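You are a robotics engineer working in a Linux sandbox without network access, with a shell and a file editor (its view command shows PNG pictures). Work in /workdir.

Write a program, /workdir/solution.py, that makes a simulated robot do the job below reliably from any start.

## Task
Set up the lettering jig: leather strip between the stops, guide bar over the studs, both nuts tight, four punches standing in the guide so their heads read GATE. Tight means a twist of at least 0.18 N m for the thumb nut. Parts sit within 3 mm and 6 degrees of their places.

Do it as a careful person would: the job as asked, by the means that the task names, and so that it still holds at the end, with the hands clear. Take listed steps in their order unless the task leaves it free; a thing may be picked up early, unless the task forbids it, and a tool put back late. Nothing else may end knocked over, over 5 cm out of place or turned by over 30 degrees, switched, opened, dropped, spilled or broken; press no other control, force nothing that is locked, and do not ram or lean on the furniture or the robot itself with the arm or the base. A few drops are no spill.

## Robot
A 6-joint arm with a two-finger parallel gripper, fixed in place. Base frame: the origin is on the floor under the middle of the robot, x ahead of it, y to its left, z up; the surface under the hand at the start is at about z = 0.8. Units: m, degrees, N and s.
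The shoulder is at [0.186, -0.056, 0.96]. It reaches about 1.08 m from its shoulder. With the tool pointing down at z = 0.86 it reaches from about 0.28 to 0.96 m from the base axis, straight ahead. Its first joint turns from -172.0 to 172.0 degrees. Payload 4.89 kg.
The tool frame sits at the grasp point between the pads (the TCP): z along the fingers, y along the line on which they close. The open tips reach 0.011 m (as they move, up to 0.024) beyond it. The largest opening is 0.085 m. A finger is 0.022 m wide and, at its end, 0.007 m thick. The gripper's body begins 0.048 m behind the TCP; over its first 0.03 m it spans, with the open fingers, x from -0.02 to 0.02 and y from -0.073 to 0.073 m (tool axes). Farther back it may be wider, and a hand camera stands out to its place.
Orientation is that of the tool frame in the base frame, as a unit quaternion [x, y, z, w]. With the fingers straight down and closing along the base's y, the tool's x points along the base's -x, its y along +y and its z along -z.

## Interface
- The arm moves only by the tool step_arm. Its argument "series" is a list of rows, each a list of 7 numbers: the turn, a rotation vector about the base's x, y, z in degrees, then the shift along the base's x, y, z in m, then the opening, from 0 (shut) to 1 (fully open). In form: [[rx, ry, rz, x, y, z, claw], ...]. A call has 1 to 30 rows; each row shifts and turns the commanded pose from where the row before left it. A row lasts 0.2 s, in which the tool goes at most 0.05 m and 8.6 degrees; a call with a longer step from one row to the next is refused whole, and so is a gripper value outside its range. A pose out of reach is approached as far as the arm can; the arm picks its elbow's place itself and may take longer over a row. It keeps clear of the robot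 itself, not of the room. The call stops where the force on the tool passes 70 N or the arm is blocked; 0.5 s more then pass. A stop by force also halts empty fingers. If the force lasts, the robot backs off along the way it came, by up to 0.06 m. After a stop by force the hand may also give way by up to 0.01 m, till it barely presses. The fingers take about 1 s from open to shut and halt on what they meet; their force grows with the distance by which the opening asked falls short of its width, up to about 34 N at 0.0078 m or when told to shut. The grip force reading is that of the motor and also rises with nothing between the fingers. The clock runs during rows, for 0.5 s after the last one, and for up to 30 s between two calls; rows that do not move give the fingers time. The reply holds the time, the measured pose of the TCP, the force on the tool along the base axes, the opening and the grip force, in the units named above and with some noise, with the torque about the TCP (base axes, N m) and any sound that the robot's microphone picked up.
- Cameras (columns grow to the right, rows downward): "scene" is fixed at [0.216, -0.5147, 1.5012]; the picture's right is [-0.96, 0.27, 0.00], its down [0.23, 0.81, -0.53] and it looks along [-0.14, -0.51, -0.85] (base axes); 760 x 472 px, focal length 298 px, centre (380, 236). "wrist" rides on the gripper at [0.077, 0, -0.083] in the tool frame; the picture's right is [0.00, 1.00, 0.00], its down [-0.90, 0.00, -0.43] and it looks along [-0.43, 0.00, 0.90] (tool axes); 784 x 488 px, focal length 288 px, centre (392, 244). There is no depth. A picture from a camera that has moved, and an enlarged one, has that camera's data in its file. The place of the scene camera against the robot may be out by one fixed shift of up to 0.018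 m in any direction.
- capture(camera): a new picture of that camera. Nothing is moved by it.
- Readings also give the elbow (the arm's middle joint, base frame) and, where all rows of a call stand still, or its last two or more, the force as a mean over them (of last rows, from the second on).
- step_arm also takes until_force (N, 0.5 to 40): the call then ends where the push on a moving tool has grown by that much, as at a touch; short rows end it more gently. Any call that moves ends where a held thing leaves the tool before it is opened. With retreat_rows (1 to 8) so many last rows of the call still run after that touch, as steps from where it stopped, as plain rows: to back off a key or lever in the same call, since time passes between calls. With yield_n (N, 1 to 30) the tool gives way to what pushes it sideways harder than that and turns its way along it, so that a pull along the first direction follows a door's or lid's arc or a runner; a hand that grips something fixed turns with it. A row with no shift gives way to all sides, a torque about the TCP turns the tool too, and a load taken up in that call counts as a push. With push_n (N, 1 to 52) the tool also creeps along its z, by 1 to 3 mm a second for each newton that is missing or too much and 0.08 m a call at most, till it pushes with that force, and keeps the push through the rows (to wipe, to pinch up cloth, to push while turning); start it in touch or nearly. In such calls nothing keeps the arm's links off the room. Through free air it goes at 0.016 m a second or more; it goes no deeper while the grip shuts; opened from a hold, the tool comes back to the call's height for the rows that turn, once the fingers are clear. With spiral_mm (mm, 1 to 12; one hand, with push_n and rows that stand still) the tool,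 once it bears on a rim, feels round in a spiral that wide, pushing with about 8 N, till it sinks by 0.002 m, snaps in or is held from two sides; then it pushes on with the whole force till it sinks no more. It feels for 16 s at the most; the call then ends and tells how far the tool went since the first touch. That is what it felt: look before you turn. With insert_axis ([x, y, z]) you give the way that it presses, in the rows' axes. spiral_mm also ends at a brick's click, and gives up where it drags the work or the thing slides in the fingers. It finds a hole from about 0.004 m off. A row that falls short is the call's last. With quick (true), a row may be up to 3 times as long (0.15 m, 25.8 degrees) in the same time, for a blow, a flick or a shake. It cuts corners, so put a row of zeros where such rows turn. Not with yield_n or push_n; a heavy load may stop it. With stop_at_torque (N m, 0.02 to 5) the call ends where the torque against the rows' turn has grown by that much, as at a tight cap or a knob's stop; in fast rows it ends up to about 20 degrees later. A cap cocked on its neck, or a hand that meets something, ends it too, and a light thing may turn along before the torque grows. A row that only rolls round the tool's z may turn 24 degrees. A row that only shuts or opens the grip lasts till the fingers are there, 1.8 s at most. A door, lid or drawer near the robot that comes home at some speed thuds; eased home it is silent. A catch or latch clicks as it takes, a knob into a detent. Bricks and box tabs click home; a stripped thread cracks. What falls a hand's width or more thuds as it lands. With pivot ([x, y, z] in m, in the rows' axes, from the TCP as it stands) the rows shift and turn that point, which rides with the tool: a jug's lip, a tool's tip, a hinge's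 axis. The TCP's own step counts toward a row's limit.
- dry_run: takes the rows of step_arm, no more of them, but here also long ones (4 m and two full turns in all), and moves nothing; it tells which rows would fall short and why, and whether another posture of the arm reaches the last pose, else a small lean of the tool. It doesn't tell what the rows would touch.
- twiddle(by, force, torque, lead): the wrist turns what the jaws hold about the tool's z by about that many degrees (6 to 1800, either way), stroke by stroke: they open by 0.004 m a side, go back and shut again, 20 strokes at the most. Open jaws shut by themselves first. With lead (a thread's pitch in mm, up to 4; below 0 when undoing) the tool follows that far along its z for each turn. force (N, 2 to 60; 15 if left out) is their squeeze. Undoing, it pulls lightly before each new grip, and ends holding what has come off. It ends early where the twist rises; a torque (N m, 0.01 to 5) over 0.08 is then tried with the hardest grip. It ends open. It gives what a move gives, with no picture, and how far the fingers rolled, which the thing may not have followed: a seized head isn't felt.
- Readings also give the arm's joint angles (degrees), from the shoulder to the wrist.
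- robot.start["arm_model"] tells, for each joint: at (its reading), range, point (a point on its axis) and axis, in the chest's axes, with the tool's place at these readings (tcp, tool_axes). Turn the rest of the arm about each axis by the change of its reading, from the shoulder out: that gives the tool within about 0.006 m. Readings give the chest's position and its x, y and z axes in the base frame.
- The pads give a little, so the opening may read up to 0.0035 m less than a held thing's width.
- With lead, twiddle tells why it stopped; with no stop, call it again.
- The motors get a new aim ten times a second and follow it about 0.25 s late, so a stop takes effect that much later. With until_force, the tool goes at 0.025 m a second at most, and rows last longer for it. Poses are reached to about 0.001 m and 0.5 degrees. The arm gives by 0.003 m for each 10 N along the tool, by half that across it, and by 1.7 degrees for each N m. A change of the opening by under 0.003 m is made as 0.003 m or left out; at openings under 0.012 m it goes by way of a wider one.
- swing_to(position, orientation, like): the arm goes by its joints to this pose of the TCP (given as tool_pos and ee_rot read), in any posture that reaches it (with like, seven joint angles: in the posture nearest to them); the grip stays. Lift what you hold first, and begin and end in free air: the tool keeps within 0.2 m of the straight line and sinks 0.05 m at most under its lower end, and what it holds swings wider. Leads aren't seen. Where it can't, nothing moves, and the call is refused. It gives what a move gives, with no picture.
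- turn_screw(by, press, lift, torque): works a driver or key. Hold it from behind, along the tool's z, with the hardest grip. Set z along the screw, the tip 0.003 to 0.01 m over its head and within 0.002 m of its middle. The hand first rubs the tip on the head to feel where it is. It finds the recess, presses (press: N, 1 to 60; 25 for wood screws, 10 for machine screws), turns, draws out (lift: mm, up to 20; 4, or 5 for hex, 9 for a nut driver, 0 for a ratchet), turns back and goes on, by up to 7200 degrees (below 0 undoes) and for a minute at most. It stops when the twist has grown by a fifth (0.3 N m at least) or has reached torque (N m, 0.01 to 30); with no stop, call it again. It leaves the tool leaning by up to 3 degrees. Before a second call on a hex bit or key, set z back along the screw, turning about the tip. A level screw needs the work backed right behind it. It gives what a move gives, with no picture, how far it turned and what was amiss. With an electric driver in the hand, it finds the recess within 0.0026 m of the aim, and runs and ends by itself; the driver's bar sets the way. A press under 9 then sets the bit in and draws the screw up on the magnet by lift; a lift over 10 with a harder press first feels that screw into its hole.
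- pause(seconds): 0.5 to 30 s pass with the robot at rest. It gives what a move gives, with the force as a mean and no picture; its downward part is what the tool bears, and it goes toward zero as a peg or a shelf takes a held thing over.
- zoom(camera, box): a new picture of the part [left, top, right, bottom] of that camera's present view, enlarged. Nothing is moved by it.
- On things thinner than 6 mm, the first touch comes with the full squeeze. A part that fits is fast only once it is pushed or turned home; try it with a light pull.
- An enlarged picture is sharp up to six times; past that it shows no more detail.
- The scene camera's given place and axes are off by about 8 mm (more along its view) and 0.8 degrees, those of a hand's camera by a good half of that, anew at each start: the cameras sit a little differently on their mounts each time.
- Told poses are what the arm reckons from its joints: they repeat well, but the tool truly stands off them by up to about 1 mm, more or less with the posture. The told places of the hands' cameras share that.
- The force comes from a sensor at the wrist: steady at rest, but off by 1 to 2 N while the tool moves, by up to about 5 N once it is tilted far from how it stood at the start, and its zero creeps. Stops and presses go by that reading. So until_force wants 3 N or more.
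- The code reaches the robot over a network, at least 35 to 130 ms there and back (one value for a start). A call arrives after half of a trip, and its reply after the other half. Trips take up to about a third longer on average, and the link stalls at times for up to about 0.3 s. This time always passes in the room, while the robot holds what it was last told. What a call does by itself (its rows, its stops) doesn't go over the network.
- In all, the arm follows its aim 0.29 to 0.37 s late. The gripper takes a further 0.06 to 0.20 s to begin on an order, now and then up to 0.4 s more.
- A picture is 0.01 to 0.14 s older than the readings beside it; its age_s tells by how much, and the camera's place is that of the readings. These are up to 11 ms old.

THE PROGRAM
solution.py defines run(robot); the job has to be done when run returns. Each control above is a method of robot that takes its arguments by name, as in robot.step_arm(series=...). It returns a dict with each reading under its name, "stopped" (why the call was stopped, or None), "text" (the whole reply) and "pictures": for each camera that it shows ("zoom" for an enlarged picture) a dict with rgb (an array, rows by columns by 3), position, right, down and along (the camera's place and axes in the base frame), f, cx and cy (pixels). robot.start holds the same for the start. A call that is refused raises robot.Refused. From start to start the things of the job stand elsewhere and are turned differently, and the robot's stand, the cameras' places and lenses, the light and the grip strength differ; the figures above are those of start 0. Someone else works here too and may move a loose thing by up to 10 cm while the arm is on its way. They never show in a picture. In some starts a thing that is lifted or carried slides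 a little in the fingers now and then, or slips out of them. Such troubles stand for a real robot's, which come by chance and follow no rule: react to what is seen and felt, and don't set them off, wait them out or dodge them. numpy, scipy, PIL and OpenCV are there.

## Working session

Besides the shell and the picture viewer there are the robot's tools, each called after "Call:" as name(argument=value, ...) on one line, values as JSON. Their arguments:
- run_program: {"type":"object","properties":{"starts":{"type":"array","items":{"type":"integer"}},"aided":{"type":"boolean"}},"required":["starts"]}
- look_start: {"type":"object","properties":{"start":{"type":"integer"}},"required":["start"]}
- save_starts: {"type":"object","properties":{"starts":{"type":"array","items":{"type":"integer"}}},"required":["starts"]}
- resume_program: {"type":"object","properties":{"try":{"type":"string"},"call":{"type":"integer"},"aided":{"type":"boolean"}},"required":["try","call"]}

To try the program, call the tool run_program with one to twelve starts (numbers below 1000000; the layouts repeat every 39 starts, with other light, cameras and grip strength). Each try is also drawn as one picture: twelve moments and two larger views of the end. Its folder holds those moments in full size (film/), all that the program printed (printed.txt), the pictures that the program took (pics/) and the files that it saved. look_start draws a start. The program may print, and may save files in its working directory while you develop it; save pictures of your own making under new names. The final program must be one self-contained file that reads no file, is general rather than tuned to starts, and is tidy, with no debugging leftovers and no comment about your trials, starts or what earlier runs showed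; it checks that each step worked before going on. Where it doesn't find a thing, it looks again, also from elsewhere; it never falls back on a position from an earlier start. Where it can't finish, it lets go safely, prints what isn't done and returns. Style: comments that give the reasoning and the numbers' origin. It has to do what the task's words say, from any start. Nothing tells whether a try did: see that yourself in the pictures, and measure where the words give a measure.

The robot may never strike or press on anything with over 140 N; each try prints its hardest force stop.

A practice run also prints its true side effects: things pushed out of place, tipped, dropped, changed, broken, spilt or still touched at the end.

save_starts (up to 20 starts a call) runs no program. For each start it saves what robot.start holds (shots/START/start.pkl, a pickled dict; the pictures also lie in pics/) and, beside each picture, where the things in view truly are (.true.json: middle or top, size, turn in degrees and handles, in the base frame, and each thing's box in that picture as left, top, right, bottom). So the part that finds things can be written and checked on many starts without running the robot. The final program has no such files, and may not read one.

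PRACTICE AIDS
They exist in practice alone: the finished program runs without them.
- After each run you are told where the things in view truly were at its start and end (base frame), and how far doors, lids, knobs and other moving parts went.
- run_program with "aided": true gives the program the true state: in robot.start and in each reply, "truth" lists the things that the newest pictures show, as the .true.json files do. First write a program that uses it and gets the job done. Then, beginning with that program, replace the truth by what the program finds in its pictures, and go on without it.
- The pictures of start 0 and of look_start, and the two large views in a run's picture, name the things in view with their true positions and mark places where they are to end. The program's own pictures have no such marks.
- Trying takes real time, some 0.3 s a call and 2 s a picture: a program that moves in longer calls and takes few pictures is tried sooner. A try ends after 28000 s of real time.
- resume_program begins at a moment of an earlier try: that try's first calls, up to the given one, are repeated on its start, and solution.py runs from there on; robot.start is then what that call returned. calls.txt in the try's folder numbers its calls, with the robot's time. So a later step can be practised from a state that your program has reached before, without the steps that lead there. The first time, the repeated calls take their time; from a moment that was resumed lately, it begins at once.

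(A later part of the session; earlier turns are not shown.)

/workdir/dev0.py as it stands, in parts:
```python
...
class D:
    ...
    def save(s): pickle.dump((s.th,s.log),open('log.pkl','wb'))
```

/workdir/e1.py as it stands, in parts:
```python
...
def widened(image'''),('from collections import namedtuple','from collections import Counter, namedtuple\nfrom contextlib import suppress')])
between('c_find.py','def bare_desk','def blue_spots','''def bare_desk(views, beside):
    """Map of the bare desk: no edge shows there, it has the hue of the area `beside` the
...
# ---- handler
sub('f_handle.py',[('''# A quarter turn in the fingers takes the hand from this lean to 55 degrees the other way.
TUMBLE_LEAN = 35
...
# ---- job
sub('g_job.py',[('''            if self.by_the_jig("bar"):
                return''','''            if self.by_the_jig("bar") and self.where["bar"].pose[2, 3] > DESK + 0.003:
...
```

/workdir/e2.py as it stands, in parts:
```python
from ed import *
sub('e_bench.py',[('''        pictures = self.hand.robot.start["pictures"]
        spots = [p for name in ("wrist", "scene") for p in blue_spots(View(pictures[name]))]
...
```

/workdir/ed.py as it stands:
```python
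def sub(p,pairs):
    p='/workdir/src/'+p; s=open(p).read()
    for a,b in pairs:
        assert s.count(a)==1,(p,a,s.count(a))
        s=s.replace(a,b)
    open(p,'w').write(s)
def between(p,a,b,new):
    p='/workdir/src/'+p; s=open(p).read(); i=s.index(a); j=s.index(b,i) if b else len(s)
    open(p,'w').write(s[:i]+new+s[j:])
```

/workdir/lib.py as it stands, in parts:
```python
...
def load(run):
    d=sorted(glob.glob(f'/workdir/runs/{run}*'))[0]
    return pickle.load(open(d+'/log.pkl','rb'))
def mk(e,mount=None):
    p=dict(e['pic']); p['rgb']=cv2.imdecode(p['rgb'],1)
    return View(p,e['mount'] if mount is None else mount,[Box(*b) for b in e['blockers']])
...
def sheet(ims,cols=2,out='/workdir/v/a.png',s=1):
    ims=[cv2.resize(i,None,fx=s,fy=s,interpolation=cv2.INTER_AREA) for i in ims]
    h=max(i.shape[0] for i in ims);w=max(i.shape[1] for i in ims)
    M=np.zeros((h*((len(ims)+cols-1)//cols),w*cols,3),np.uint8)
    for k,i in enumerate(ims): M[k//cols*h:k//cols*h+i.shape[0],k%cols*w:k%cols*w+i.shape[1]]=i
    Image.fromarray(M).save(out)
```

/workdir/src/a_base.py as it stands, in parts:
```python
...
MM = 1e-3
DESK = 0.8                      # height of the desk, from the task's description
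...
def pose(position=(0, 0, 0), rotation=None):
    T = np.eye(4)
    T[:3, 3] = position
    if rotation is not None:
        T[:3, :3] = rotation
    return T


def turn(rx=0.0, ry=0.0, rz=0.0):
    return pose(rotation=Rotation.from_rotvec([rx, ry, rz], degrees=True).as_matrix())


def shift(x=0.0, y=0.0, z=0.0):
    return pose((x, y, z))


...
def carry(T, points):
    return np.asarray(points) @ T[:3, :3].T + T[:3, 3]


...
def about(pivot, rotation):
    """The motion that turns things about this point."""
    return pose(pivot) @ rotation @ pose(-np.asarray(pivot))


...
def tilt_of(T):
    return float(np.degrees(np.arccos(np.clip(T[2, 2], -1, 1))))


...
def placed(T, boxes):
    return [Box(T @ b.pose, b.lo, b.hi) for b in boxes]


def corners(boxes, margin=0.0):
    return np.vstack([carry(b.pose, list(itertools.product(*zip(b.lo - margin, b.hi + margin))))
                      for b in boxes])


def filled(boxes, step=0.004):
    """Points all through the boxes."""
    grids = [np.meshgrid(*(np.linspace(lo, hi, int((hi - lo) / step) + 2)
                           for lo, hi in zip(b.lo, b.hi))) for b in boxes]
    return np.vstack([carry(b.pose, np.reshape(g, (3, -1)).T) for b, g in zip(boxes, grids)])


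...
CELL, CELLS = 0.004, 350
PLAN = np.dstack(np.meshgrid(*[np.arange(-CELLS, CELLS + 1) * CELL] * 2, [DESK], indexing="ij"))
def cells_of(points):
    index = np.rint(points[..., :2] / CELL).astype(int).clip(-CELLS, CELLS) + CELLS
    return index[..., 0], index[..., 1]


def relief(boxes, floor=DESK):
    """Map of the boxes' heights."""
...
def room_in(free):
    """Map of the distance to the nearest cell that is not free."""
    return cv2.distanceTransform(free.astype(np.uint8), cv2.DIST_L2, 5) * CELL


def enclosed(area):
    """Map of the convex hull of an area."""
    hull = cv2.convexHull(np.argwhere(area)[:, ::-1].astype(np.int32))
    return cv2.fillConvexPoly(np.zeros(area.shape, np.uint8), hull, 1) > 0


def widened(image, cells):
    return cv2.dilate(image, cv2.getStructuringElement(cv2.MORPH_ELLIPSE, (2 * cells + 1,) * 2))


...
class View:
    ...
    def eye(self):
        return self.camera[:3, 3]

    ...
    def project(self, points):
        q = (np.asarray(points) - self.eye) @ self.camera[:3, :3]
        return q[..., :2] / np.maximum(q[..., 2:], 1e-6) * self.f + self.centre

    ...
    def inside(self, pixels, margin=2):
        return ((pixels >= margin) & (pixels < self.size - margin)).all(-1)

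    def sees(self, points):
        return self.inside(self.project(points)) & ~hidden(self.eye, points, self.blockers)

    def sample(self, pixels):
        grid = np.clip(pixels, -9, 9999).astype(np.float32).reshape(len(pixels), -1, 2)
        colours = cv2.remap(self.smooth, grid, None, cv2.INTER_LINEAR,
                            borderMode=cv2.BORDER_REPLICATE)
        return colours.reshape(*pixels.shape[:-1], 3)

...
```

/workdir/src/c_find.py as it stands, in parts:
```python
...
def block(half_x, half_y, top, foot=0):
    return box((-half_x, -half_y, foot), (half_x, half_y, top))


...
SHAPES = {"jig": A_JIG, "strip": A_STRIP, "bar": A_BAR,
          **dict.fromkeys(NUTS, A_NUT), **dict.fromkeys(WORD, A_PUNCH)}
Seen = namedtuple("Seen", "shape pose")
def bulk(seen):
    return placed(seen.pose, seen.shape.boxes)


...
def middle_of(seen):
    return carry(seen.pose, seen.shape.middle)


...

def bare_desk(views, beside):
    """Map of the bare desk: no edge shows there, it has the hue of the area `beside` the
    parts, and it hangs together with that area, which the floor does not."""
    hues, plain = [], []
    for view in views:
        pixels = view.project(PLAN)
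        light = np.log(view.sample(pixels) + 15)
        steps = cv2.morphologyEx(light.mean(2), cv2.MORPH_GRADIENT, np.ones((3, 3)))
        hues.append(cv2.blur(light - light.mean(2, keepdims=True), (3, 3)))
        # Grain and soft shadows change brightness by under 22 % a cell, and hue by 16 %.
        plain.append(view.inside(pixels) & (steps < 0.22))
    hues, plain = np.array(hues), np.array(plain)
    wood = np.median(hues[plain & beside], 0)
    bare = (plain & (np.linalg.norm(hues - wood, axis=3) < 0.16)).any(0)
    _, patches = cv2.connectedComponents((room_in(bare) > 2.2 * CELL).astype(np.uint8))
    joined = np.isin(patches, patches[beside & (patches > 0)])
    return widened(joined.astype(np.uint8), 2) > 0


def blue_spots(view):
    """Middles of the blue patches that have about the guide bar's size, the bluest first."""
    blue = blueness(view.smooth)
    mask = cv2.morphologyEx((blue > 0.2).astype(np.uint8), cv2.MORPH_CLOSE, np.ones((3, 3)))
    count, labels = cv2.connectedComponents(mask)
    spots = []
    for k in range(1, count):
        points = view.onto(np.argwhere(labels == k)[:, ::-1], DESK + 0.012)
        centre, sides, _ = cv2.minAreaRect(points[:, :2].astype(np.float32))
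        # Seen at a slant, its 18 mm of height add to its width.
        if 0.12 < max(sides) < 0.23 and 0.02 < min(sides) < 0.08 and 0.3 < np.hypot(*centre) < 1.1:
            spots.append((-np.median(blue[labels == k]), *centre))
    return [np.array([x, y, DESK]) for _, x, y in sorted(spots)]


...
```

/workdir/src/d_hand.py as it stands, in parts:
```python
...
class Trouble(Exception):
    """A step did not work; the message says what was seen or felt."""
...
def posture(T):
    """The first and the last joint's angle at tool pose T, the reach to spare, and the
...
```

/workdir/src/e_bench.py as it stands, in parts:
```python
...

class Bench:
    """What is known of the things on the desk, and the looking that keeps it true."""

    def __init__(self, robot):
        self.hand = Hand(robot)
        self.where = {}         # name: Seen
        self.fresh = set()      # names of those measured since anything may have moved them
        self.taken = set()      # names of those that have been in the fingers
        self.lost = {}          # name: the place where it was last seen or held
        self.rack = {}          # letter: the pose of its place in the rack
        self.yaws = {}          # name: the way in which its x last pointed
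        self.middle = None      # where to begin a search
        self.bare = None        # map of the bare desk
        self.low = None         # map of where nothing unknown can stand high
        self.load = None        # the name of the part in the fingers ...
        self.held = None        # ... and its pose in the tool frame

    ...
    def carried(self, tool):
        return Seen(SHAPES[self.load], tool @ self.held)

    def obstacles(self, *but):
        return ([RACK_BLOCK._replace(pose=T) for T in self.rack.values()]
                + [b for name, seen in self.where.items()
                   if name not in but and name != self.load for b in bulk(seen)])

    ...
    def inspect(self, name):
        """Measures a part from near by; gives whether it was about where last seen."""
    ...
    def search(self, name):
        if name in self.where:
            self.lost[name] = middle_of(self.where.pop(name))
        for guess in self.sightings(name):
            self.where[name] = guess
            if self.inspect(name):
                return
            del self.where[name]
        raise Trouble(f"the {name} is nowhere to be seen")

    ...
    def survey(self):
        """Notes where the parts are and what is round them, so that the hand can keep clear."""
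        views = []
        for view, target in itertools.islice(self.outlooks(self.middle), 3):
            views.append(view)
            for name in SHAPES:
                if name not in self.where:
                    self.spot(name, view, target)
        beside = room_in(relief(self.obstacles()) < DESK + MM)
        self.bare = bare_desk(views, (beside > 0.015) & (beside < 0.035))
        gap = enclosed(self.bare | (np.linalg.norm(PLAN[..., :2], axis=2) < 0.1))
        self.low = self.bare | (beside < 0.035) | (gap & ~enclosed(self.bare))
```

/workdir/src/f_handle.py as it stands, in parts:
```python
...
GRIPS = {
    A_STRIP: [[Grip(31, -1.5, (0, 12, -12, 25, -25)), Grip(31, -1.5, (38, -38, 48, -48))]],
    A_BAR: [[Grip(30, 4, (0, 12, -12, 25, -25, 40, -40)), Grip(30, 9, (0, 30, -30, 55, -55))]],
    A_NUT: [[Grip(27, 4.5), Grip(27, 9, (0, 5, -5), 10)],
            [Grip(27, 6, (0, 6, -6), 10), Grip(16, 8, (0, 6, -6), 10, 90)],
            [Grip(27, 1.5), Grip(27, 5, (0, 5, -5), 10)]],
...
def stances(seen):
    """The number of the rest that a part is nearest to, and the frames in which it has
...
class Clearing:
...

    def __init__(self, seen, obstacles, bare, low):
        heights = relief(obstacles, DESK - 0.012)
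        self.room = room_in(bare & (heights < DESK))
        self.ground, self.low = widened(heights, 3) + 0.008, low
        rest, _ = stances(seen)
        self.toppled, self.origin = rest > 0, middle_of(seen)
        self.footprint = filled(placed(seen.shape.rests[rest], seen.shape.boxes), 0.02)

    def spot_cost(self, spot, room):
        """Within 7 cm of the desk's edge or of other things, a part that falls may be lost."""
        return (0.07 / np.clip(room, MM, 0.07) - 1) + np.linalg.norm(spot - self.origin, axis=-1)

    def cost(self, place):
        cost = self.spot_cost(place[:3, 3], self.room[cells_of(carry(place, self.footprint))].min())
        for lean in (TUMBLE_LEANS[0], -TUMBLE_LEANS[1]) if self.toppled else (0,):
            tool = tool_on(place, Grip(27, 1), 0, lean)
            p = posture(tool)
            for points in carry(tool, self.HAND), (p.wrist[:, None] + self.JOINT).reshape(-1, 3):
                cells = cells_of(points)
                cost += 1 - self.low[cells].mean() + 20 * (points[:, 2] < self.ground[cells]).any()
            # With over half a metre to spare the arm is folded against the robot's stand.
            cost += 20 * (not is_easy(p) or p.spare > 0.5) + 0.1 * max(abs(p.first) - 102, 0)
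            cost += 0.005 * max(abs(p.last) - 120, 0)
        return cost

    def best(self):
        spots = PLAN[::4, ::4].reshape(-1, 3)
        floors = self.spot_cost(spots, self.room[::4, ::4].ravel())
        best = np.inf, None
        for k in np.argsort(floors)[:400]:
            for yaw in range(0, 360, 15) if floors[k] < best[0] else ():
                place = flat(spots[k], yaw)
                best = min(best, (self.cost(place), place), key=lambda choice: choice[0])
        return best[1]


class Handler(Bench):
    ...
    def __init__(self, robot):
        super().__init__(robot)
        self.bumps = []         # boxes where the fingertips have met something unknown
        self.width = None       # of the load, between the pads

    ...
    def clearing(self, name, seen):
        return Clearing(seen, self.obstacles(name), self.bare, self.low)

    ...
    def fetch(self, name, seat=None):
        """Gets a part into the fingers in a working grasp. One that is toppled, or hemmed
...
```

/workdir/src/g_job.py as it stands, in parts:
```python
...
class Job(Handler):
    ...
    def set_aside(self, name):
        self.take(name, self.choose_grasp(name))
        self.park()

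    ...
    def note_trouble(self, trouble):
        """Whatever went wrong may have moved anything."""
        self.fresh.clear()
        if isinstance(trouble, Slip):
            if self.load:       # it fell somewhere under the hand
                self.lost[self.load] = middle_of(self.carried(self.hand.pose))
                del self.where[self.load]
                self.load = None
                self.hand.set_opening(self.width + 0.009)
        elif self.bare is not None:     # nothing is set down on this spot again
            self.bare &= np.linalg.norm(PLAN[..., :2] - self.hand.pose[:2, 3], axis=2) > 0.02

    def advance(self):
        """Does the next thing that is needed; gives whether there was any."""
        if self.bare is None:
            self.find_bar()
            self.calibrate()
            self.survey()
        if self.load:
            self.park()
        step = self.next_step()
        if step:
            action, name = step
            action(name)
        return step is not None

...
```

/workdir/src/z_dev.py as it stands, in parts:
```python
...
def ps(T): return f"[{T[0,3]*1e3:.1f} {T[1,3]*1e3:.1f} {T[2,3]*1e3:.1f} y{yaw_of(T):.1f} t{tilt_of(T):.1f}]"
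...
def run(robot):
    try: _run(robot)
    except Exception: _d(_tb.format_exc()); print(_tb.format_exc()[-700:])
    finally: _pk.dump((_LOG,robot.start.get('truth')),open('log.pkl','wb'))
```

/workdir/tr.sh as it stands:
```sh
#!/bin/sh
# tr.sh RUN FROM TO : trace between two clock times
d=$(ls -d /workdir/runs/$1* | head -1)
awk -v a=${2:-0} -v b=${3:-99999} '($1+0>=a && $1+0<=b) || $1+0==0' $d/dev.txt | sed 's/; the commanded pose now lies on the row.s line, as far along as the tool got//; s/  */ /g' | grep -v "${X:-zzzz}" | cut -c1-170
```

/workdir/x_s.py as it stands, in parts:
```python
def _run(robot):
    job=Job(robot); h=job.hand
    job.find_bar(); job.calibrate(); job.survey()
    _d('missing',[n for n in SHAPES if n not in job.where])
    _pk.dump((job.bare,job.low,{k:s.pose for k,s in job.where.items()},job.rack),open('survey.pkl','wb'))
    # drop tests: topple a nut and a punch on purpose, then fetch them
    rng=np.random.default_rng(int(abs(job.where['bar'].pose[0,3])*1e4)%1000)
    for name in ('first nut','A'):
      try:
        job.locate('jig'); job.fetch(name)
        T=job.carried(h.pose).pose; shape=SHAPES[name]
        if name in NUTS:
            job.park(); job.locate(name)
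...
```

Call:
run_program(starts=[24,50,10,29], aided=true)

```text
start 24: the program ran to its end; ended at 62 s after 40 calls; force stops 0; side effects: fob nut0 is still touched; picture: runs/025_start24/film.png
truly, at the start (base frame, m): lettering jig middle [0.349, -0.601, 0.826], turned 168.0 degrees; leather strip middle [0.256, -0.465, 0.812], turned -78.0 degrees; guide bar middle [0.417, -0.489, 0.809], turned 137.0 degrees; letter punch middle [0.536, -0.538, 0.835], turned 153.0 degrees; letter punch middle [0.558, -0.495, 0.835], turned 153.0 degrees; letter punch middle [0.579, -0.56, 0.835], turned 153.0 degrees; letter punch middle [0.601, -0.517, 0.835], turned 153.0 degrees; thumb nut middle [0.208, -0.559, 0.808], turned 5.0 degrees; thumb nut middle [0.153, -0.491, 0.808], turned 88.0 degrees; badge blank middle [-0.031, -0.659, 0.803], turned 169.0 degrees; badge blank middle [0.038, -0.672, 0.803], turned 169.0 degrees; booklet middle [-0.152, -0.657, 0.802], turned 169.0 degrees; badge blank middle [0.107, -0.685, 0.803], turned 169.0 degrees; wooden rest middle [0.256, -0.465, 0.805], turned -78.0 degrees; leather key fob middle [0.167, -0.798, 0.802], turned 169.0 degrees; leather key fob middle [0.226, -0.809, 0.802], turned 169.0 degrees
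truly, at the end (base frame, m): lettering jig middle [0.349, -0.601, 0.826], turned 168.0 degrees; leather strip middle [0.256, -0.465, 0.812], turned -78.0 degrees; guide bar middle [0.417, -0.489, 0.809], turned 137.0 degrees; letter punch middle [0.536, -0.538, 0.835], turned 153.0 degrees; letter punch middle [0.558, -0.495, 0.835], turned 153.0 degrees; letter punch middle [0.579, -0.56, 0.835], turned 153.0 degrees; letter punch middle [0.601, -0.517, 0.835], turned 153.0 degrees; thumb nut middle [0.208, -0.559, 0.808], turned 5.0 degrees; thumb nut middle [0.153, -0.491, 0.808], turned 88.0 degrees; wooden rest middle [0.256, -0.465, 0.805], turned -78.0 degrees; badge blank middle [0.107, -0.685, 0.803], turned 169.0 degrees; badge blank middle [0.038, -0.672, 0.803], turned 169.0 degrees; leather key fob middle [0.226, -0.809, 0.802], turned 169.0 degrees; badge blank middle [-0.031, -0.659, 0.803], turned 169.0 degrees; leather key fob middle [0.285, -0.82, 0.802], turned 169.0 degrees; pencil middle [0.378, -0.838, 0.895], turned -11.0 degrees
ch
    self.take(name, grasp)
    ~~~~~~~~~^^^^^^^^^^^^^
  File "solution.py", line 2038, in g
    if after: after(r,*a,**k)
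              ~~~~~^^^^^^^^^^
  File "solution.py", line 2069, in <lambda>
    _wrap(Handler,'take',lambda r,s,n,g:_d('  took',n,pv(turn(rx=180)@s.held),'w%.1f'%(s.hand.opening*1e3),np.array(posture(g.tool))*[1,1,1e3],'o%.0f'%(g.opening*1e3),'' if g.working else 'AUX'))
                                                                                                           ~~~~~~~~^^^^^^^^^^^^^^^^^
ValueError: setting an array element with a sequence. The requested array has an inhomogeneous shape after 1 dimensions. The detected shape was (4,) + inhomogeneous part.

start 50: the program ran to its end; ended at 56 s after 39 calls; force stops 0; side effects: fob nut1 is still touched; picture: runs/025_start50/film.png
truly, at the start (base frame, m): lettering jig middle [0.293, 0.692, 0.826], turned -77.0 degrees; leather strip middle [0.22, 0.471, 0.812], turned -6.0 degrees; guide bar middle [0.166, 0.709, 0.809], turned -104.0 degrees; letter punch middle [0.328, 0.843, 0.835], turned -80.0 degrees; letter punch middle [0.28, 0.835, 0.835], turned -80.0 degrees; letter punch middle [0.319, 0.89, 0.835], turned -80.0 degrees; letter punch middle [0.272, 0.882, 0.835], turned -80.0 degrees; thumb nut middle [0.237, 0.568, 0.808], turned 177.0 degrees; thumb nut middle [0.431, 0.615, 0.808], turned 99.0 degrees; badge blank middle [0.507, 0.35, 0.803], turned -77.0 degrees; badge blank middle [0.492, 0.419, 0.803], turned -77.0 degrees; badge blank middle [0.477, 0.487, 0.803], turned -77.0 degrees; booklet middle [0.553, 0.237, 0.802], turned -77.0 degrees; leather key fob middle [0.557, 0.587, 0.802], turned -77.0 degrees; wooden rest middle [0.22, 0.471, 0.805], turned -6.0 degrees; booklet middle [0.58, 0.115, 0.802], turned -77.0 degrees
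truly, at the end (base frame, m): lettering jig middle [0.293, 0.692, 0.826], turned -77.0 degrees; leather strip middle [0.22, 0.471, 0.812], turned -6.0 degrees; guide bar middle [0.166, 0.709, 0.809], turned -104.0 degrees; letter punch middle [0.328, 0.843, 0.835], turned -80.0 degrees; letter punch middle [0.28, 0.835, 0.835], turned -80.0 degrees; letter punch middle [0.319, 0.89, 0.835], turned -80.0 degrees; letter punch middle [0.272, 0.882, 0.835], turned -80.0 degrees; thumb nut middle [0.237, 0.568, 0.808], turned 177.0 degrees; thumb nut middle [0.431, 0.615, 0.808], turned 100.0 degrees; leather key fob middle [0.544, 0.645, 0.802], turned -77.0 degrees; leather key fob middle [0.557, 0.587, 0.802], turned -77.0 degrees; leather key fob middle [0.531, 0.704, 0.802], turned -77.0 degrees; badge blank middle [0.477, 0.487, 0.803], turned -77.0 degrees; badge blank middle [0.492, 0.419, 0.803], turned -77.0 degrees; pencil middle [0.511, 0.797, 0.895], turned 103.0 degrees; pencil stand middle [0.501, 0.841, 0.825], turned -77.0 degrees
ch
    self.take(name, grasp)
    ~~~~~~~~~^^^^^^^^^^^^^
  File "solution.py", line 2038, in g
    if after: after(r,*a,**k)
              ~~~~~^^^^^^^^^^
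  File "solution.py", line 2069, in <lambda>
    _wrap(Handler,'take',lambda r,s,n,g:_d('  took',n,pv(turn(rx=180)@s.held),'w%.1f'%(s.hand.opening*1e3),np.array(posture(g.tool))*[1,1,1e3],'o%.0f'%(g.opening*1e3),'' if g.working else 'AUX'))
                                                                                                           ~~~~~~~~^^^^^^^^^^^^^^^^^
ValueError: setting an array element with a sequence. The requested array has an inhomogeneous shape after 1 dimensions. The detected shape was (4,) + inhomogeneous part.

start 10: the program ran to its end; ended at 53 s after 38 calls; force stops 0; side effects: fob nut1 is still touched; picture: runs/025_start10/film.png
truly, at the start (base frame, m): lettering jig middle [0.485, 0.488, 0.826], turned -96.0 degrees; leather strip middle [0.367, 0.358, 0.81], turned 170.0 degrees; guide bar middle [0.385, 0.527, 0.809], turned -98.0 degrees; letter punch middle [0.501, 0.643, 0.835], turned -104.0 degrees; letter punch middle [0.455, 0.654, 0.835], turned -104.0 degrees; letter punch middle [0.513, 0.689, 0.835], turned -104.0 degrees; letter punch middle [0.466, 0.701, 0.835], turned -104.0 degrees; thumb nut middle [0.503, 0.342, 0.808], turned 77.0 degrees; thumb nut middle [0.578, 0.397, 0.808], turned 7.0 degrees; wooden rest middle [0.365, 0.334, 0.805], turned -6.0 degrees; badge blank middle [0.596, 0.236, 0.803], turned -96.0 degrees; badge blank middle [0.59, 0.166, 0.803], turned -96.0 degrees; badge blank middle [0.583, 0.097, 0.803], turned -96.0 degrees; booklet middle [0.591, -0.025, 0.802], turned -96.0 degrees
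truly, at the end (base frame, m): lettering jig middle [0.485, 0.488, 0.826], turned -96.0 degrees; leather strip middle [0.367, 0.358, 0.81], turned 170.0 degrees; guide bar middle [0.385, 0.527, 0.809], turned -98.0 degrees; letter punch middle [0.501, 0.643, 0.835], turned -104.0 degrees; letter punch middle [0.455, 0.654, 0.835], turned -104.0 degrees; letter punch middle [0.513, 0.689, 0.835], turned -104.0 degrees; letter punch middle [0.466, 0.701, 0.835], turned -104.0 degrees; thumb nut middle [0.503, 0.342, 0.808], turned 77.0 degrees; thumb nut middle [0.578, 0.397, 0.808], turned 7.0 degrees; leather key fob middle [0.715, 0.425, 0.802], turned -96.0 degrees; leather key fob middle [0.704, 0.306, 0.802], turned -96.0 degrees; badge blank middle [0.596, 0.236, 0.803], turned -96.0 degrees; pencil middle [0.724, 0.52, 0.895], turned 84.0 degrees; wooden rest middle [0.365, 0.334, 0.805], turned -6.0 degrees; pencil stand middle [0.729, 0.565, 0.825], turned -96.0 degrees; badge blank middle [0.59, 0.166, 0.803], turned -96.0 degrees
ch
    self.take(name, grasp)
    ~~~~~~~~~^^^^^^^^^^^^^
  File "solution.py", line 2038, in g
    if after: after(r,*a,**k)
              ~~~~~^^^^^^^^^^
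  File "solution.py", line 2069, in <lambda>
    _wrap(Handler,'take',lambda r,s,n,g:_d('  took',n,pv(turn(rx=180)@s.held),'w%.1f'%(s.hand.opening*1e3),np.array(posture(g.tool))*[1,1,1e3],'o%.0f'%(g.opening*1e3),'' if g.working else 'AUX'))
                                                                                                           ~~~~~~~~^^^^^^^^^^^^^^^^^
ValueError: setting an array element with a sequence. The requested array has an inhomogeneous shape after 1 dimensions. The detected shape was (4,) + inhomogeneous part.

start 29: the program ran to its end; ended at 59 s after 41 calls; force stops 0; side effects: fob nut1 is still touched; picture: runs/025_start29/film.png
truly, at the start (base frame, m): lettering jig middle [0.386, -0.705, 0.826], turned 165.0 degrees; leather strip middle [0.2, -0.596, 0.812], turned -139.0 degrees; guide bar middle [0.417, -0.561, 0.809], turned 152.0 degrees; letter punch middle [0.57, -0.726, 0.835], turned 158.0 degrees; letter punch middle [0.588, -0.681, 0.835], turned 158.0 degrees; letter punch middle [0.615, -0.744, 0.835], turned 158.0 degrees; letter punch middle [0.633, -0.7, 0.835], turned 158.0 degrees; thumb nut middle [0.281, -0.798, 0.808], turned 6.0 degrees; thumb nut middle [0.186, -0.801, 0.808], turned 20.0 degrees; badge blank middle [-0.016, -0.738, 0.803], turned 165.0 degrees; wooden rest middle [0.2, -0.596, 0.805], turned -139.0 degrees; badge blank middle [0.051, -0.756, 0.803], turned 165.0 degrees; booklet middle [-0.137, -0.726, 0.802], turned 165.0 degrees; badge blank middle [0.119, -0.774, 0.803], turned 165.0 degrees; booklet middle [-0.258, -0.694, 0.802], turned 165.0 degrees
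truly, at the end (base frame, m): lettering jig middle [0.386, -0.705, 0.826], turned 165.0 degrees; leather strip middle [0.2, -0.596, 0.812], turned -139.0 degrees; guide bar middle [0.417, -0.561, 0.809], turned 152.0 degrees; letter punch middle [0.57, -0.726, 0.835], turned 158.0 degrees; letter punch middle [0.588, -0.681, 0.835], turned 158.0 degrees; letter punch middle [0.615, -0.744, 0.835], turned 158.0 degrees; letter punch middle [0.633, -0.7, 0.835], turned 158.0 degrees; thumb nut middle [0.281, -0.798, 0.808], turned 6.0 degrees; thumb nut middle [0.185, -0.801, 0.808], turned 24.0 degrees; badge blank middle [0.119, -0.774, 0.803], turned 165.0 degrees; leather key fob middle [0.171, -0.891, 0.802], turned 165.0 degrees; leather key fob middle [0.229, -0.906, 0.802], turned 165.0 degrees; badge blank middle [0.051, -0.756, 0.803], turned 165.0 degrees; leather key fob middle [0.287, -0.922, 0.802], turned 165.0 degrees; wooden rest middle [0.2, -0.596, 0.805], turned -139.0 degrees; badge blank middle [-0.016, -0.738, 0.803], turned 165.0 degrees
ch
    self.take(name, grasp)
    ~~~~~~~~~^^^^^^^^^^^^^
  File "solution.py", line 2038, in g
    if after: after(r,*a,**k)
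              ~~~~~^^^^^^^^^^
  File "solution.py", line 2069, in <lambda>
    _wrap(Handler,'take',lambda r,s,n,g:_d('  took',n,pv(turn(rx=180)@s.held),'w%.1f'%(s.hand.opening*1e3),np.array(posture(g.tool))*[1,1,1e3],'o%.0f'%(g.opening*1e3),'' if g.working else 'AUX'))
                                                                                                           ~~~~~~~~^^^^^^^^^^^^^^^^^
ValueError: setting an array element with a sequence. The requested array has an inhomogeneous shape after 1 dimensions. The detected shape was (4,) + inhomogeneous part.
```

```bash
cd /workdir; for s in 24 50 10 29; do echo "--- $s"; X=' meas \|letter\|stop:' ./tr.sh 025_start$s | cut -c1-150; done
```

```text
--- 24
 21.4 mount [ 0.1 -0.2 0.1 -1.3 1.5 -2.7] 0.149
 37.6 missing []
 61.4 Traceback (most recent call last):
 File "solution.py", line 2095, in run
 try: _run(robot)
 ~~~~^^^^^^^
 File "solution.py", line 2108, in _run
 job.locate('jig'); job.fetch(name)
 ~~~~~~~~~^^^^^^
 File "solution.py", line 1722, in fetch
 self.take(name, grasp)
 ~~~~~~~~~^^^^^^^^^^^^^
 File "solution.py", line 2038, in g
 if after: after(r,*a,**k)
 ~~~~~^^^^^^^^^^
 File "solution.py", line 2069, in <lambda>
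 _wrap(Handler,'take',lambda r,s,n,g:_d(' took',n,pv(turn(rx=180)@s.held),'w%.1f'%(s.hand.opening*1e3),np.array(posture(g.tool))*[1,1,1e3],'o%.0f'%(g.
 ~~~~~~~~^^^^^^^^^^^^^^^^^
ValueError: setting an array element with a sequence. The requested array has an inhomogeneous shape after 1 dimensions. The detected shape was (4,) +

--- 50
 19.2 mount [-0.2 -0.1 -0.2 6.1 -3.1 -2.1] 0.128
 34.6 missing []
 56.2 Traceback (most recent call last):
 File "solution.py", line 2095, in run
 try: _run(robot)
 ~~~~^^^^^^^
 File "solution.py", line 2108, in _run
 job.locate('jig'); job.fetch(name)
 ~~~~~~~~~^^^^^^
 File "solution.py", line 1722, in fetch
 self.take(name, grasp)
 ~~~~~~~~~^^^^^^^^^^^^^
 File "solution.py", line 2038, in g
 if after: after(r,*a,**k)
 ~~~~~^^^^^^^^^^
 File "solution.py", line 2069, in <lambda>
 _wrap(Handler,'take',lambda r,s,n,g:_d(' took',n,pv(turn(rx=180)@s.held),'w%.1f'%(s.hand.opening*1e3),np.array(posture(g.tool))*[1,1,1e3],'o%.0f'%(g.
 ~~~~~~~~^^^^^^^^^^^^^^^^^
ValueError: setting an array element with a sequence. The requested array has an inhomogeneous shape after 1 dimensions. The detected shape was (4,) +

--- 10
 18.1 mount [ 0.3 -0.2 -0.3 -0.3 -5.7 -7.4] 0.112
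 32.8 missing []
 53.4 Traceback (most recent call last):
 File "solution.py", line 2095, in run
 try: _run(robot)
 ~~~~^^^^^^^
 File "solution.py", line 2108, in _run
 job.locate('jig'); job.fetch(name)
 ~~~~~~~~~^^^^^^
 File "solution.py", line 1722, in fetch
 self.take(name, grasp)
 ~~~~~~~~~^^^^^^^^^^^^^
 File "solution.py", line 2038, in g
 if after: after(r,*a,**k)
 ~~~~~^^^^^^^^^^
 File "solution.py", line 2069, in <lambda>
 _wrap(Handler,'take',lambda r,s,n,g:_d(' took',n,pv(turn(rx=180)@s.held),'w%.1f'%(s.hand.opening*1e3),np.array(posture(g.tool))*[1,1,1e3],'o%.0f'%(g.
 ~~~~~~~~^^^^^^^^^^^^^^^^^
ValueError: setting an array element with a sequence. The requested array has an inhomogeneous shape after 1 dimensions. The detected shape was (4,) +

--- 29
 19.7 mount [0.2 0.3 0.1 0.2 0.5 2.2] 0.142
 35.0 missing []
 59.2 Traceback (most recent call last):
 File "solution.py", line 2095, in run
 try: _run(robot)
 ~~~~^^^^^^^
 File "solution.py", line 2108, in _run
 job.locate('jig'); job.fetch(name)
 ~~~~~~~~~^^^^^^
 File "solution.py", line 1722, in fetch
 self.take(name, grasp)
 ~~~~~~~~~^^^^^^^^^^^^^
 File "solution.py", line 2038, in g
 if after: after(r,*a,**k)
 ~~~~~^^^^^^^^^^
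 File "solution.py", line 2069, in <lambda>
 _wrap(Handler,'take',lambda r,s,n,g:_d(' took',n,pv(turn(rx=180)@s.held),'w%.1f'%(s.hand.opening*1e3),np.array(posture(g.tool))*[1,1,1e3],'o%.0f'%(g.
 ~~~~~~~~^^^^^^^^^^^^^^^^^
ValueError: setting an array element with a sequence. The requested array has an inhomogeneous shape after 1 dimensions. The detected shape was (4,) +
```

```bash
cd /workdir && sed -i 's/np.array(posture(g.tool))\*/np.array(posture(g.tool)[:3])*/; s/print(_tb.format_exc()\[-700:\])/print("CRASH")/' src/z_dev.py && cat > t44.py <<'EOF'
from lib import *
import time
class Fake:
    class Refused(Exception): pass
    def __init__(s):
        s.start=pickle.load(open('shots/24/start.pkl','rb')); s.T=pose(s.start['tool_pos'],Rotation.from_quat(s.start['ee_rot']).as_matrix()); s.path=[]; s.w=.085
    def step_arm(s,series,until_force=None,**k):
        st=None
        for r in series:
            assert np.linalg.norm(r[:3])<=8.6 and np.linalg.norm(r[3:6])<=.05,r
            s.T=pose(r[3:6])@about(s.T[:3,3],turn(*r[:3]))@s.T; s.path.append(s.T); s.w=max(r[6]*.085,s.width)
            if until_force and s.job.load and corners(bulk(s.job.carried(s.T)))[:,2].min()<DESK-.003: st='touch';break
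        return dict(tool_pos=s.T[:3,3],ee_rot=Rotation.from_matrix(s.T[:3,:3]).as_quat(),grip_width=s.w,stopped=st,text='')
ims=[]
for d in sorted(glob.glob('runs/025*')):
    bare,low,where,rack=pickle.load(open(d+'/survey.pkl','rb'))
    im=np.zeros((701,701,3),np.uint8); im[low]=(60,60,120); im[bare]=(200,150,90); px=lambda p:(int(p[1]/CELL+CELLS),int(p[0]/CELL+CELLS))
    for name,rest in (('first nut',2),('A',1),('bar',0)):
        r=Fake(); job=r.job=Job(r); job.bare,job.low,job.rack=bare,low,rack; job.where={k:Seen(SHAPES[k],T) for k,T in where.items()}
        im[relief(job.obstacles())>DESK+.001]=255
        r.width=GRIPS[SHAPES[name]][rest][0].width*MM
        job.locate=lambda n:job.where[n]; job.check_load=lambda:None; job.find_head=lambda n:None
        job.where[name]=Seen(SHAPES[name],where['jig']@shift(z=.019)@turn(rz=70)@SHAPES[name].rests[rest])
        t=time.time()
        if rest: job.fetch(name); p=job.carried(r.T).pose
        else: job.set_aside(name); p=job.where[name].pose
        P=np.array([posture(T)[:3] for T in r.path[5:]])
        print(d[-2:],name,'%.1fs'%(time.time()-t),ps(p),len(P),P.min(0),P.max(0),'%.3f'%min(posture(T).wrist[:,2].min() for T in r.path))
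        for T in r.path:
            if tilt_of(T)<150:
                for w in posture(T).wrist: cv2.circle(im,px(w),1,(255,0,0) if rest==2 else (0,255,0),-1)
        cv2.circle(im,px(p[:3,3]),4,[(0,0,255),(0,255,0),(255,0,0)][rest],-1)
    ims.append(cv2.getRectSubPix(im,(320,320),px(where['jig'][:3,3]*.8)))
sheet(ims,4)
EOF
python3 t44.py
```

```text
10 first nut 4.4s [456.0 216.0 796.9 yaw 15.00 tilt 0.00] 256 [-104.97 -118.16    0.26] [37.48  2.46  0.56] 0.960
10 A 3.5s [456.0 216.0 796.9 yaw 105.00 tilt 0.00] 204 [-104.97 -118.73    0.26] [37.15 86.33  0.56] 0.963
10 bar 0.4s [456.0 168.0 796.9 yaw 75.00 tilt 0.00] 91 [-104.97 -102.83    0.26] [ 36.9  109.84   0.56] 1.067
24 first nut 7.2s [536.0 -696.0 796.9 yaw -60.00 tilt 0.00] 230 [ -98.35 -108.22    0.03] [-49.99   0.9    0.27] 0.960
24 A 6.3s [392.0 -728.0 796.9 yaw 165.00 tilt 0.00] 180 [-99.97 -75.6   -0.  ] [-66.35 134.31   0.27] 0.930
24 bar 0.9s [440.0 -744.0 796.9 yaw 165.00 tilt 0.00] 62 [-99.97 -75.6    0.07] [-72.17  45.9    0.27] 1.067
29 first nut 10.7s [120.0 -520.0 796.9 yaw -105.00 tilt 0.00] 254 [-106.63 -156.13    0.13] [-75.14   8.04   0.49] 0.898
29 A 7.5s [136.0 -520.0 796.9 yaw 45.00 tilt 0.00] 188 [-105.38 -155.03    0.13] [-75.14  49.7    0.49] 0.904
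29 bar 1.5s [72.0 -552.0 796.9 yaw 30.00 tilt 0.00] 75 [-102.8   -73.91    0.13] [-75.14  50.72   0.37] 1.067
50 first nut 4.8s [360.0 424.0 796.9 yaw 45.00 tilt 0.00] 255 [-147.33 -172.57    0.18] [60.76 -2.85  0.57] 0.960
50 A 3.2s [360.0 488.0 796.9 yaw -75.00 tilt 0.00] 188 [-147.33 -144.94    0.14] [ 60.76 119.89   0.57] 0.981
50 bar 0.5s [360.0 440.0 796.9 yaw 90.00 tilt 0.00] 92 [-147.33 -144.94    0.18] [60.76 68.16  0.57] 1.067
```

View /workdir/v/a.png

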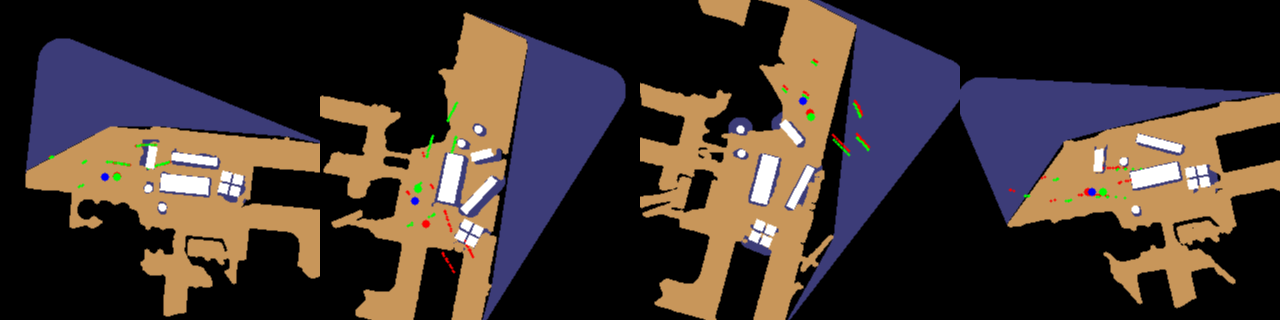

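```bash
cd /workdir && cat > e3.py <<'EOF'
from ed import *
between('c_find.py','def bare_desk','def blue_spots','''def bare_desk(views, beside):
    """Map of the bare desk: no view shows an edge there, it has the hue of the area `beside`
    the parts, and it hangs together with that area, which the floor does not."""
    hues, seen, edges = [], [], False
    for view in views:
        pixels = view.project(PLAN)
        light = np.log(view.sample(pixels) + 15)
        hues.append(cv2.blur(light - light.mean(2, keepdims=True), (3, 3)))
        shown = view.inside(pixels)
        shown[shown] = view.sees(PLAN[shown])
        seen.append(room_in(shown) > 0.012)
        # Grain and soft shadows change brightness by under 25 % a cell, and hue by 16 %.
        steps = cv2.morphologyEx(light.mean(2), cv2.MORPH_GRADIENT, np.ones((3, 3)))
        edges |= seen[-1] & (steps > 0.25)
    hues, seen = np.array(hues), np.array(seen)
    wood = np.median(hues[seen & beside], 0)
    bare = (seen & (np.linalg.norm(hues - wood, axis=3) < 0.16)).any(0) & ~edges
    _, patches = cv2.connectedComponents((room_in(bare) > 2.2 * CELL).astype(np.uint8))
    joined = np.isin(patches, patches[beside & (patches > 0)])
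    return widened(joined.astype(np.uint8), 2) > 0


''')
sub('e_bench.py',[('''        beside = room_in(relief(self.obstacles()) < DESK + MM)
        self.bare = bare_desk(views, (beside > 0.015) & (beside < 0.035))
        gap = enclosed(self.bare | (np.linalg.norm(PLAN[..., :2], axis=2) < 0.1))
        self.low = self.bare | (beside < 0.035) | (gap & ~enclosed(self.bare))
''','''        self.map_desk(views)

    def map_desk(self, views):
        from_parts = room_in(relief(self.obstacles()) < DESK + MM)
        bare = bare_desk(views, (from_parts > 0.015) & (from_parts < 0.035))
        aisle = enclosed(bare | (np.linalg.norm(PLAN[..., :2], axis=2) < 0.1)) & ~enclosed(bare)
        # The front of the desk is for working on; machines and pencils stand further back.
        self.bare = bare & (room_in(~aisle) < 0.25)
        self.low = bare | aisle | (from_parts < 0.035)
''')])
EOF
python3 e3.py; cat > t42.py <<'EOF'
from lib import *
ims=[]
for d in sorted(glob.glob('runs/025*')):
    L,_=pickle.load(open(d+'/log.pkl','rb')); _,_,where,rack=pickle.load(open(d+'/survey.pkl','rb'))
    w=[e for e in L if e['pic']['f']<420 and e['pic']['position'][2]>1.1 and abs(e['mount']-np.eye(4)).max()>0][:3]
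    vs=[mk(e) for e in w]; c=where['jig'][:3,3]
    b=Bench.__new__(Bench); b.rack=rack; b.load=None; b.where={k:Seen(SHAPES[k],T) for k,T in where.items()}; b.map_desk(vs)
    pickle.dump((b.bare,b.low,where,rack),open(d+'/survey.pkl','wb'))
    im=np.zeros((701,701,3),np.uint8)
    for v in vs[::-1]:
        p=v.project(PLAN); m=v.inside(p); m[m]=v.sees(PLAN[m]); im[m]=v.sample(p)[m]
    im[~b.bare&b.low]=im[~b.bare&b.low]//2+[0,100,0]; im[~b.low]=im[~b.low]//2+[0,0,120]
    ims.append(cv2.getRectSubPix(im,(320,320),(float(c[1]/CELL+CELLS),float(c[0]/CELL+CELLS))))
sheet(ims,4,'v/b.png')
EOF
python3 t42.py; python3 t44.py; python3 -c "
from PIL import Image; import numpy as np
Image.fromarray(np.vstack([np.array(Image.open('/workdir/v/%s.png'%k)) for k in 'ba'])).save('/workdir/v/a.png')"
```

```text
10 first nut 3.7s [440.0 216.0 796.9 yaw 15.00 tilt 0.00] 256 [-104.97 -118.55    0.26] [38.55  2.59  0.56] 0.960
10 A 3.2s [440.0 200.0 796.9 yaw 105.00 tilt 0.00] 205 [-104.97 -121.64    0.26] [36.9  84.58  0.56] 0.963
10 bar 0.6s [456.0 168.0 796.9 yaw 105.00 tilt 0.00] 91 [-104.97 -102.83    0.26] [36.9  79.84  0.56] 1.067
24 first nut 11.0s [760.0 -520.0 796.9 yaw 135.00 tilt 0.00] 244 [-98.35 -79.11   0.01] [-35.54 101.51   0.27] 0.960
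24 A 7.6s [760.0 -520.0 796.9 yaw 45.00 tilt 0.00] 162 [-99.97 -75.6    0.01] [-35.41 101.66   0.27] 0.981
24 bar 1.4s [104.0 -424.0 796.9 yaw 15.00 tilt 0.00] 72 [-102.4   -75.6     0.24] [-75.88  62.6    0.49] 1.067
29 first nut 9.5s [120.0 -520.0 796.9 yaw -105.00 tilt 0.00] 254 [-106.63 -156.13    0.13] [-75.14   8.04   0.49] 0.898
29 A 6.7s [152.0 -520.0 796.9 yaw 45.00 tilt 0.00] 187 [-103.94 -153.74    0.13] [-73.88  49.7    0.48] 0.906
29 bar 1.0s [56.0 -536.0 796.9 yaw 15.00 tilt 0.00] 77 [-104.9   -73.91    0.13] [-75.14  60.1    0.38] 1.067
50 first nut 4.2s [344.0 392.0 796.9 yaw 45.00 tilt 0.00] 260 [-147.33 -172.57    0.18] [60.76 -2.85  0.57] 0.960
50 A 3.5s [344.0 360.0 796.9 yaw -60.00 tilt 0.00] 197 [-147.33 -144.94    0.18] [60.76 94.74  0.57] 0.981
50 bar 0.5s [328.0 328.0 796.9 yaw -30.00 tilt 0.00] 100 [-147.33 -144.94    0.18] [60.76 69.22  0.57] 1.067
```

View /workdir/v/a.png

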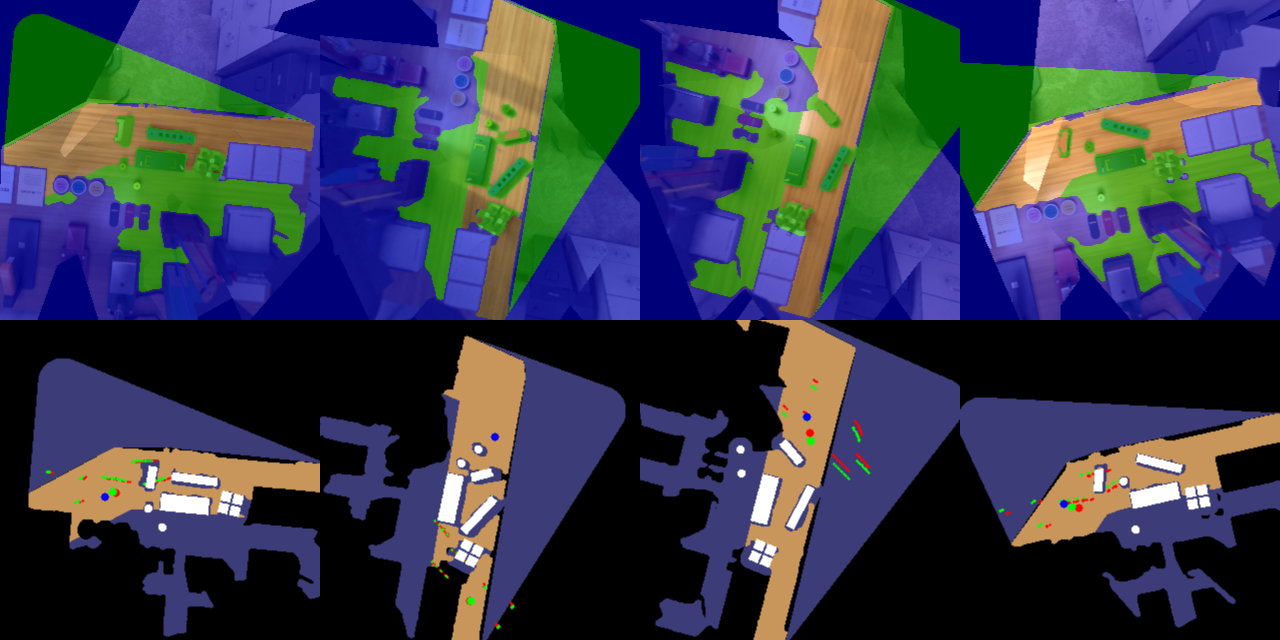

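```bash
cd /workdir && cat > e4.py <<'EOF'
from ed import *
between('e_bench.py','    def map_desk',None,'''    def map_desk(self, views):
        from_parts = room_in(relief(self.obstacles()) < DESK + MM)
        bare = bare_desk(views, (from_parts > 0.015) & (from_parts < 0.035))
        if not bare.any():
            raise Trouble("no bare desk is to be seen")
        aisle = enclosed(bare | (np.linalg.norm(PLAN[..., :2], axis=2) < 0.1)) & ~enclosed(bare)
        self.desk = Desk(bare, bare | aisle | (from_parts < 0.035), room_in(~aisle))
''')
sub('e_bench.py',[('''        self.bare = None        # map of the bare desk
        self.low = None         # map of where nothing unknown can stand high
''','''        self.desk = None
'''),('''

class Bench:''','''
# Maps: where the desk is bare, where nothing unknown can stand high, and how far it is
# from the desk's front edge.
Desk = namedtuple("Desk", "bare low depth")


class Bench:'''),
('''            if self.inspect(name):
                return
            del''','''            if self.inspect(name):
                self.survey()       # much may have changed since the last
                return
            del''')])
between('f_handle.py','    def __init__(self, seen, obstacles','        for lean in (TUMBLE','''    def __init__(self, seen, obstacles, desk):
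        heights = relief(obstacles, DESK - 0.012)
        self.ground, self.low = widened(heights, 3) + 0.008, desk.low
        rest, _ = stances(seen)
        self.toppled = rest > 0
        self.footprint = filled(placed(seen.shape.rests[rest], seen.shape.boxes), 0.02)
        # The fingers want 3 cm beside the part. Within 9 cm of the edge it could fall off,
        # and from 20 cm back on, the hand comes near the machines and pencils.
        room = room_in(desk.bare & (heights < DESK))
        self.costs = (0.03 / room.clip(MM, 0.03) + 2 * 0.09 / desk.depth.clip(MM, 0.09)
                      + 10 * (desk.depth - 0.2).clip(0)
                      + np.linalg.norm(PLAN - middle_of(seen), axis=2))

    def cost(self, place):
        cost = self.costs[cells_of(carry(place, self.footprint))].max()
''')
sub('f_handle.py',[('''        spots = PLAN[::4, ::4].reshape(-1, 3)
        floors = self.spot_cost(spots, self.room[::4, ::4].ravel())
''','''        spots, floors = PLAN[::4, ::4].reshape(-1, 3), self.costs[::4, ::4].ravel()
'''),('self.obstacles(name), self.bare, self.low)','self.obstacles(name) + self.shunned, self.desk)'),
('''        self.width = None ''','''        self.shunned = []       # boxes on the desk where something has gone wrong
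        self.width = None ''')])
sub('g_job.py',[('''        elif self.bare is not None:     # nothing is set down on this spot again
            self.bare &= np.linalg.norm(PLAN[..., :2] - self.hand.pose[:2, 3], axis=2) > 0.02
''','''        else:                   # nothing is set down on this spot again
            self.shunned += placed(pose((*self.hand.pose[:2, 3], DESK)), [block(10, 10, 1)])
'''),('if self.bare is None','if self.desk is None')])
EOF
python3 e4.py; sed -i 's/pickle.dump((b.bare,b.low,where/b.bare,b.low=b.desk[:2]; pickle.dump((tuple(b.desk),0,where/' t42.py; sed -i "s/    bare,low,where,rack=pickle.load(open(d+'\/survey.pkl','rb'))/    desk,_,where,rack=pickle.load(open(d+'\/survey.pkl','rb')); bare,low=desk[:2]/; s/job.bare,job.low,job.rack=bare,low,rack/job.desk,job.rack=Desk(*desk),rack/" t44.py; sed -i 's/(job.bare,job.low,/(tuple(job.desk),0,/' x_s.py; python3 t42.py; python3 t44.py; ./build.sh x_s.py
```

```text
10 first nut 4.2s [424.0 264.0 796.9 yaw -165.00 tilt 0.00] 253 [-104.97 -108.77    0.26] [ 36.9  116.1    0.56] 0.960
10 A 3.6s [440.0 232.0 796.9 yaw 105.00 tilt 0.00] 203 [-104.97 -116.6     0.26] [39.58 88.89  0.56] 0.963
10 bar 0.5s [440.0 200.0 796.9 yaw 135.00 tilt 0.00] 89 [-104.97 -102.83    0.26] [36.9  62.43  0.56] 1.067
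24 first nut 10.5s [504.0 -680.0 796.9 yaw -60.00 tilt 0.00] 225 [-98.35 -93.02   0.01] [-51.93   0.9    0.27] 0.960
24 A 7.3s [504.0 -680.0 796.9 yaw 60.00 tilt 0.00] 180 [ -99.97 -140.59    0.01] [-52.12  53.64   0.27] 0.916
24 bar 1.0s [72.0 -536.0 796.9 yaw -15.00 tilt 0.00] 71 [-103.19  -75.6     0.24] [-75.88  91.81   0.38] 1.067
29 first nut 10.0s [296.0 -568.0 796.9 yaw 105.00 tilt 0.00] 225 [-98.4  -81.24   0.13] [-65.83  82.9    0.31] 0.960
29 A 7.8s [136.0 -552.0 796.9 yaw 45.00 tilt 0.00] 186 [-104.63 -154.36    0.13] [-75.14  49.7    0.46] 0.903
29 bar 0.9s [88.0 -552.0 796.9 yaw 15.00 tilt 0.00] 74 [-101.13  -73.91    0.13] [-75.14  63.87   0.37] 1.067
50 first nut 4.9s [328.0 424.0 796.9 yaw 45.00 tilt 0.00] 257 [-147.33 -172.57    0.18] [63.41 -2.44  0.57] 0.960
50 A 4.3s [344.0 424.0 796.9 yaw -60.00 tilt 0.00] 192 [-147.33 -144.94    0.18] [ 62.   100.96   0.57] 0.981
50 bar 0.8s [376.0 392.0 796.9 yaw -60.00 tilt 0.00] 96 [-147.33 -144.94    0.18] [60.76 95.69  0.57] 1.067
2147 solution.py
```

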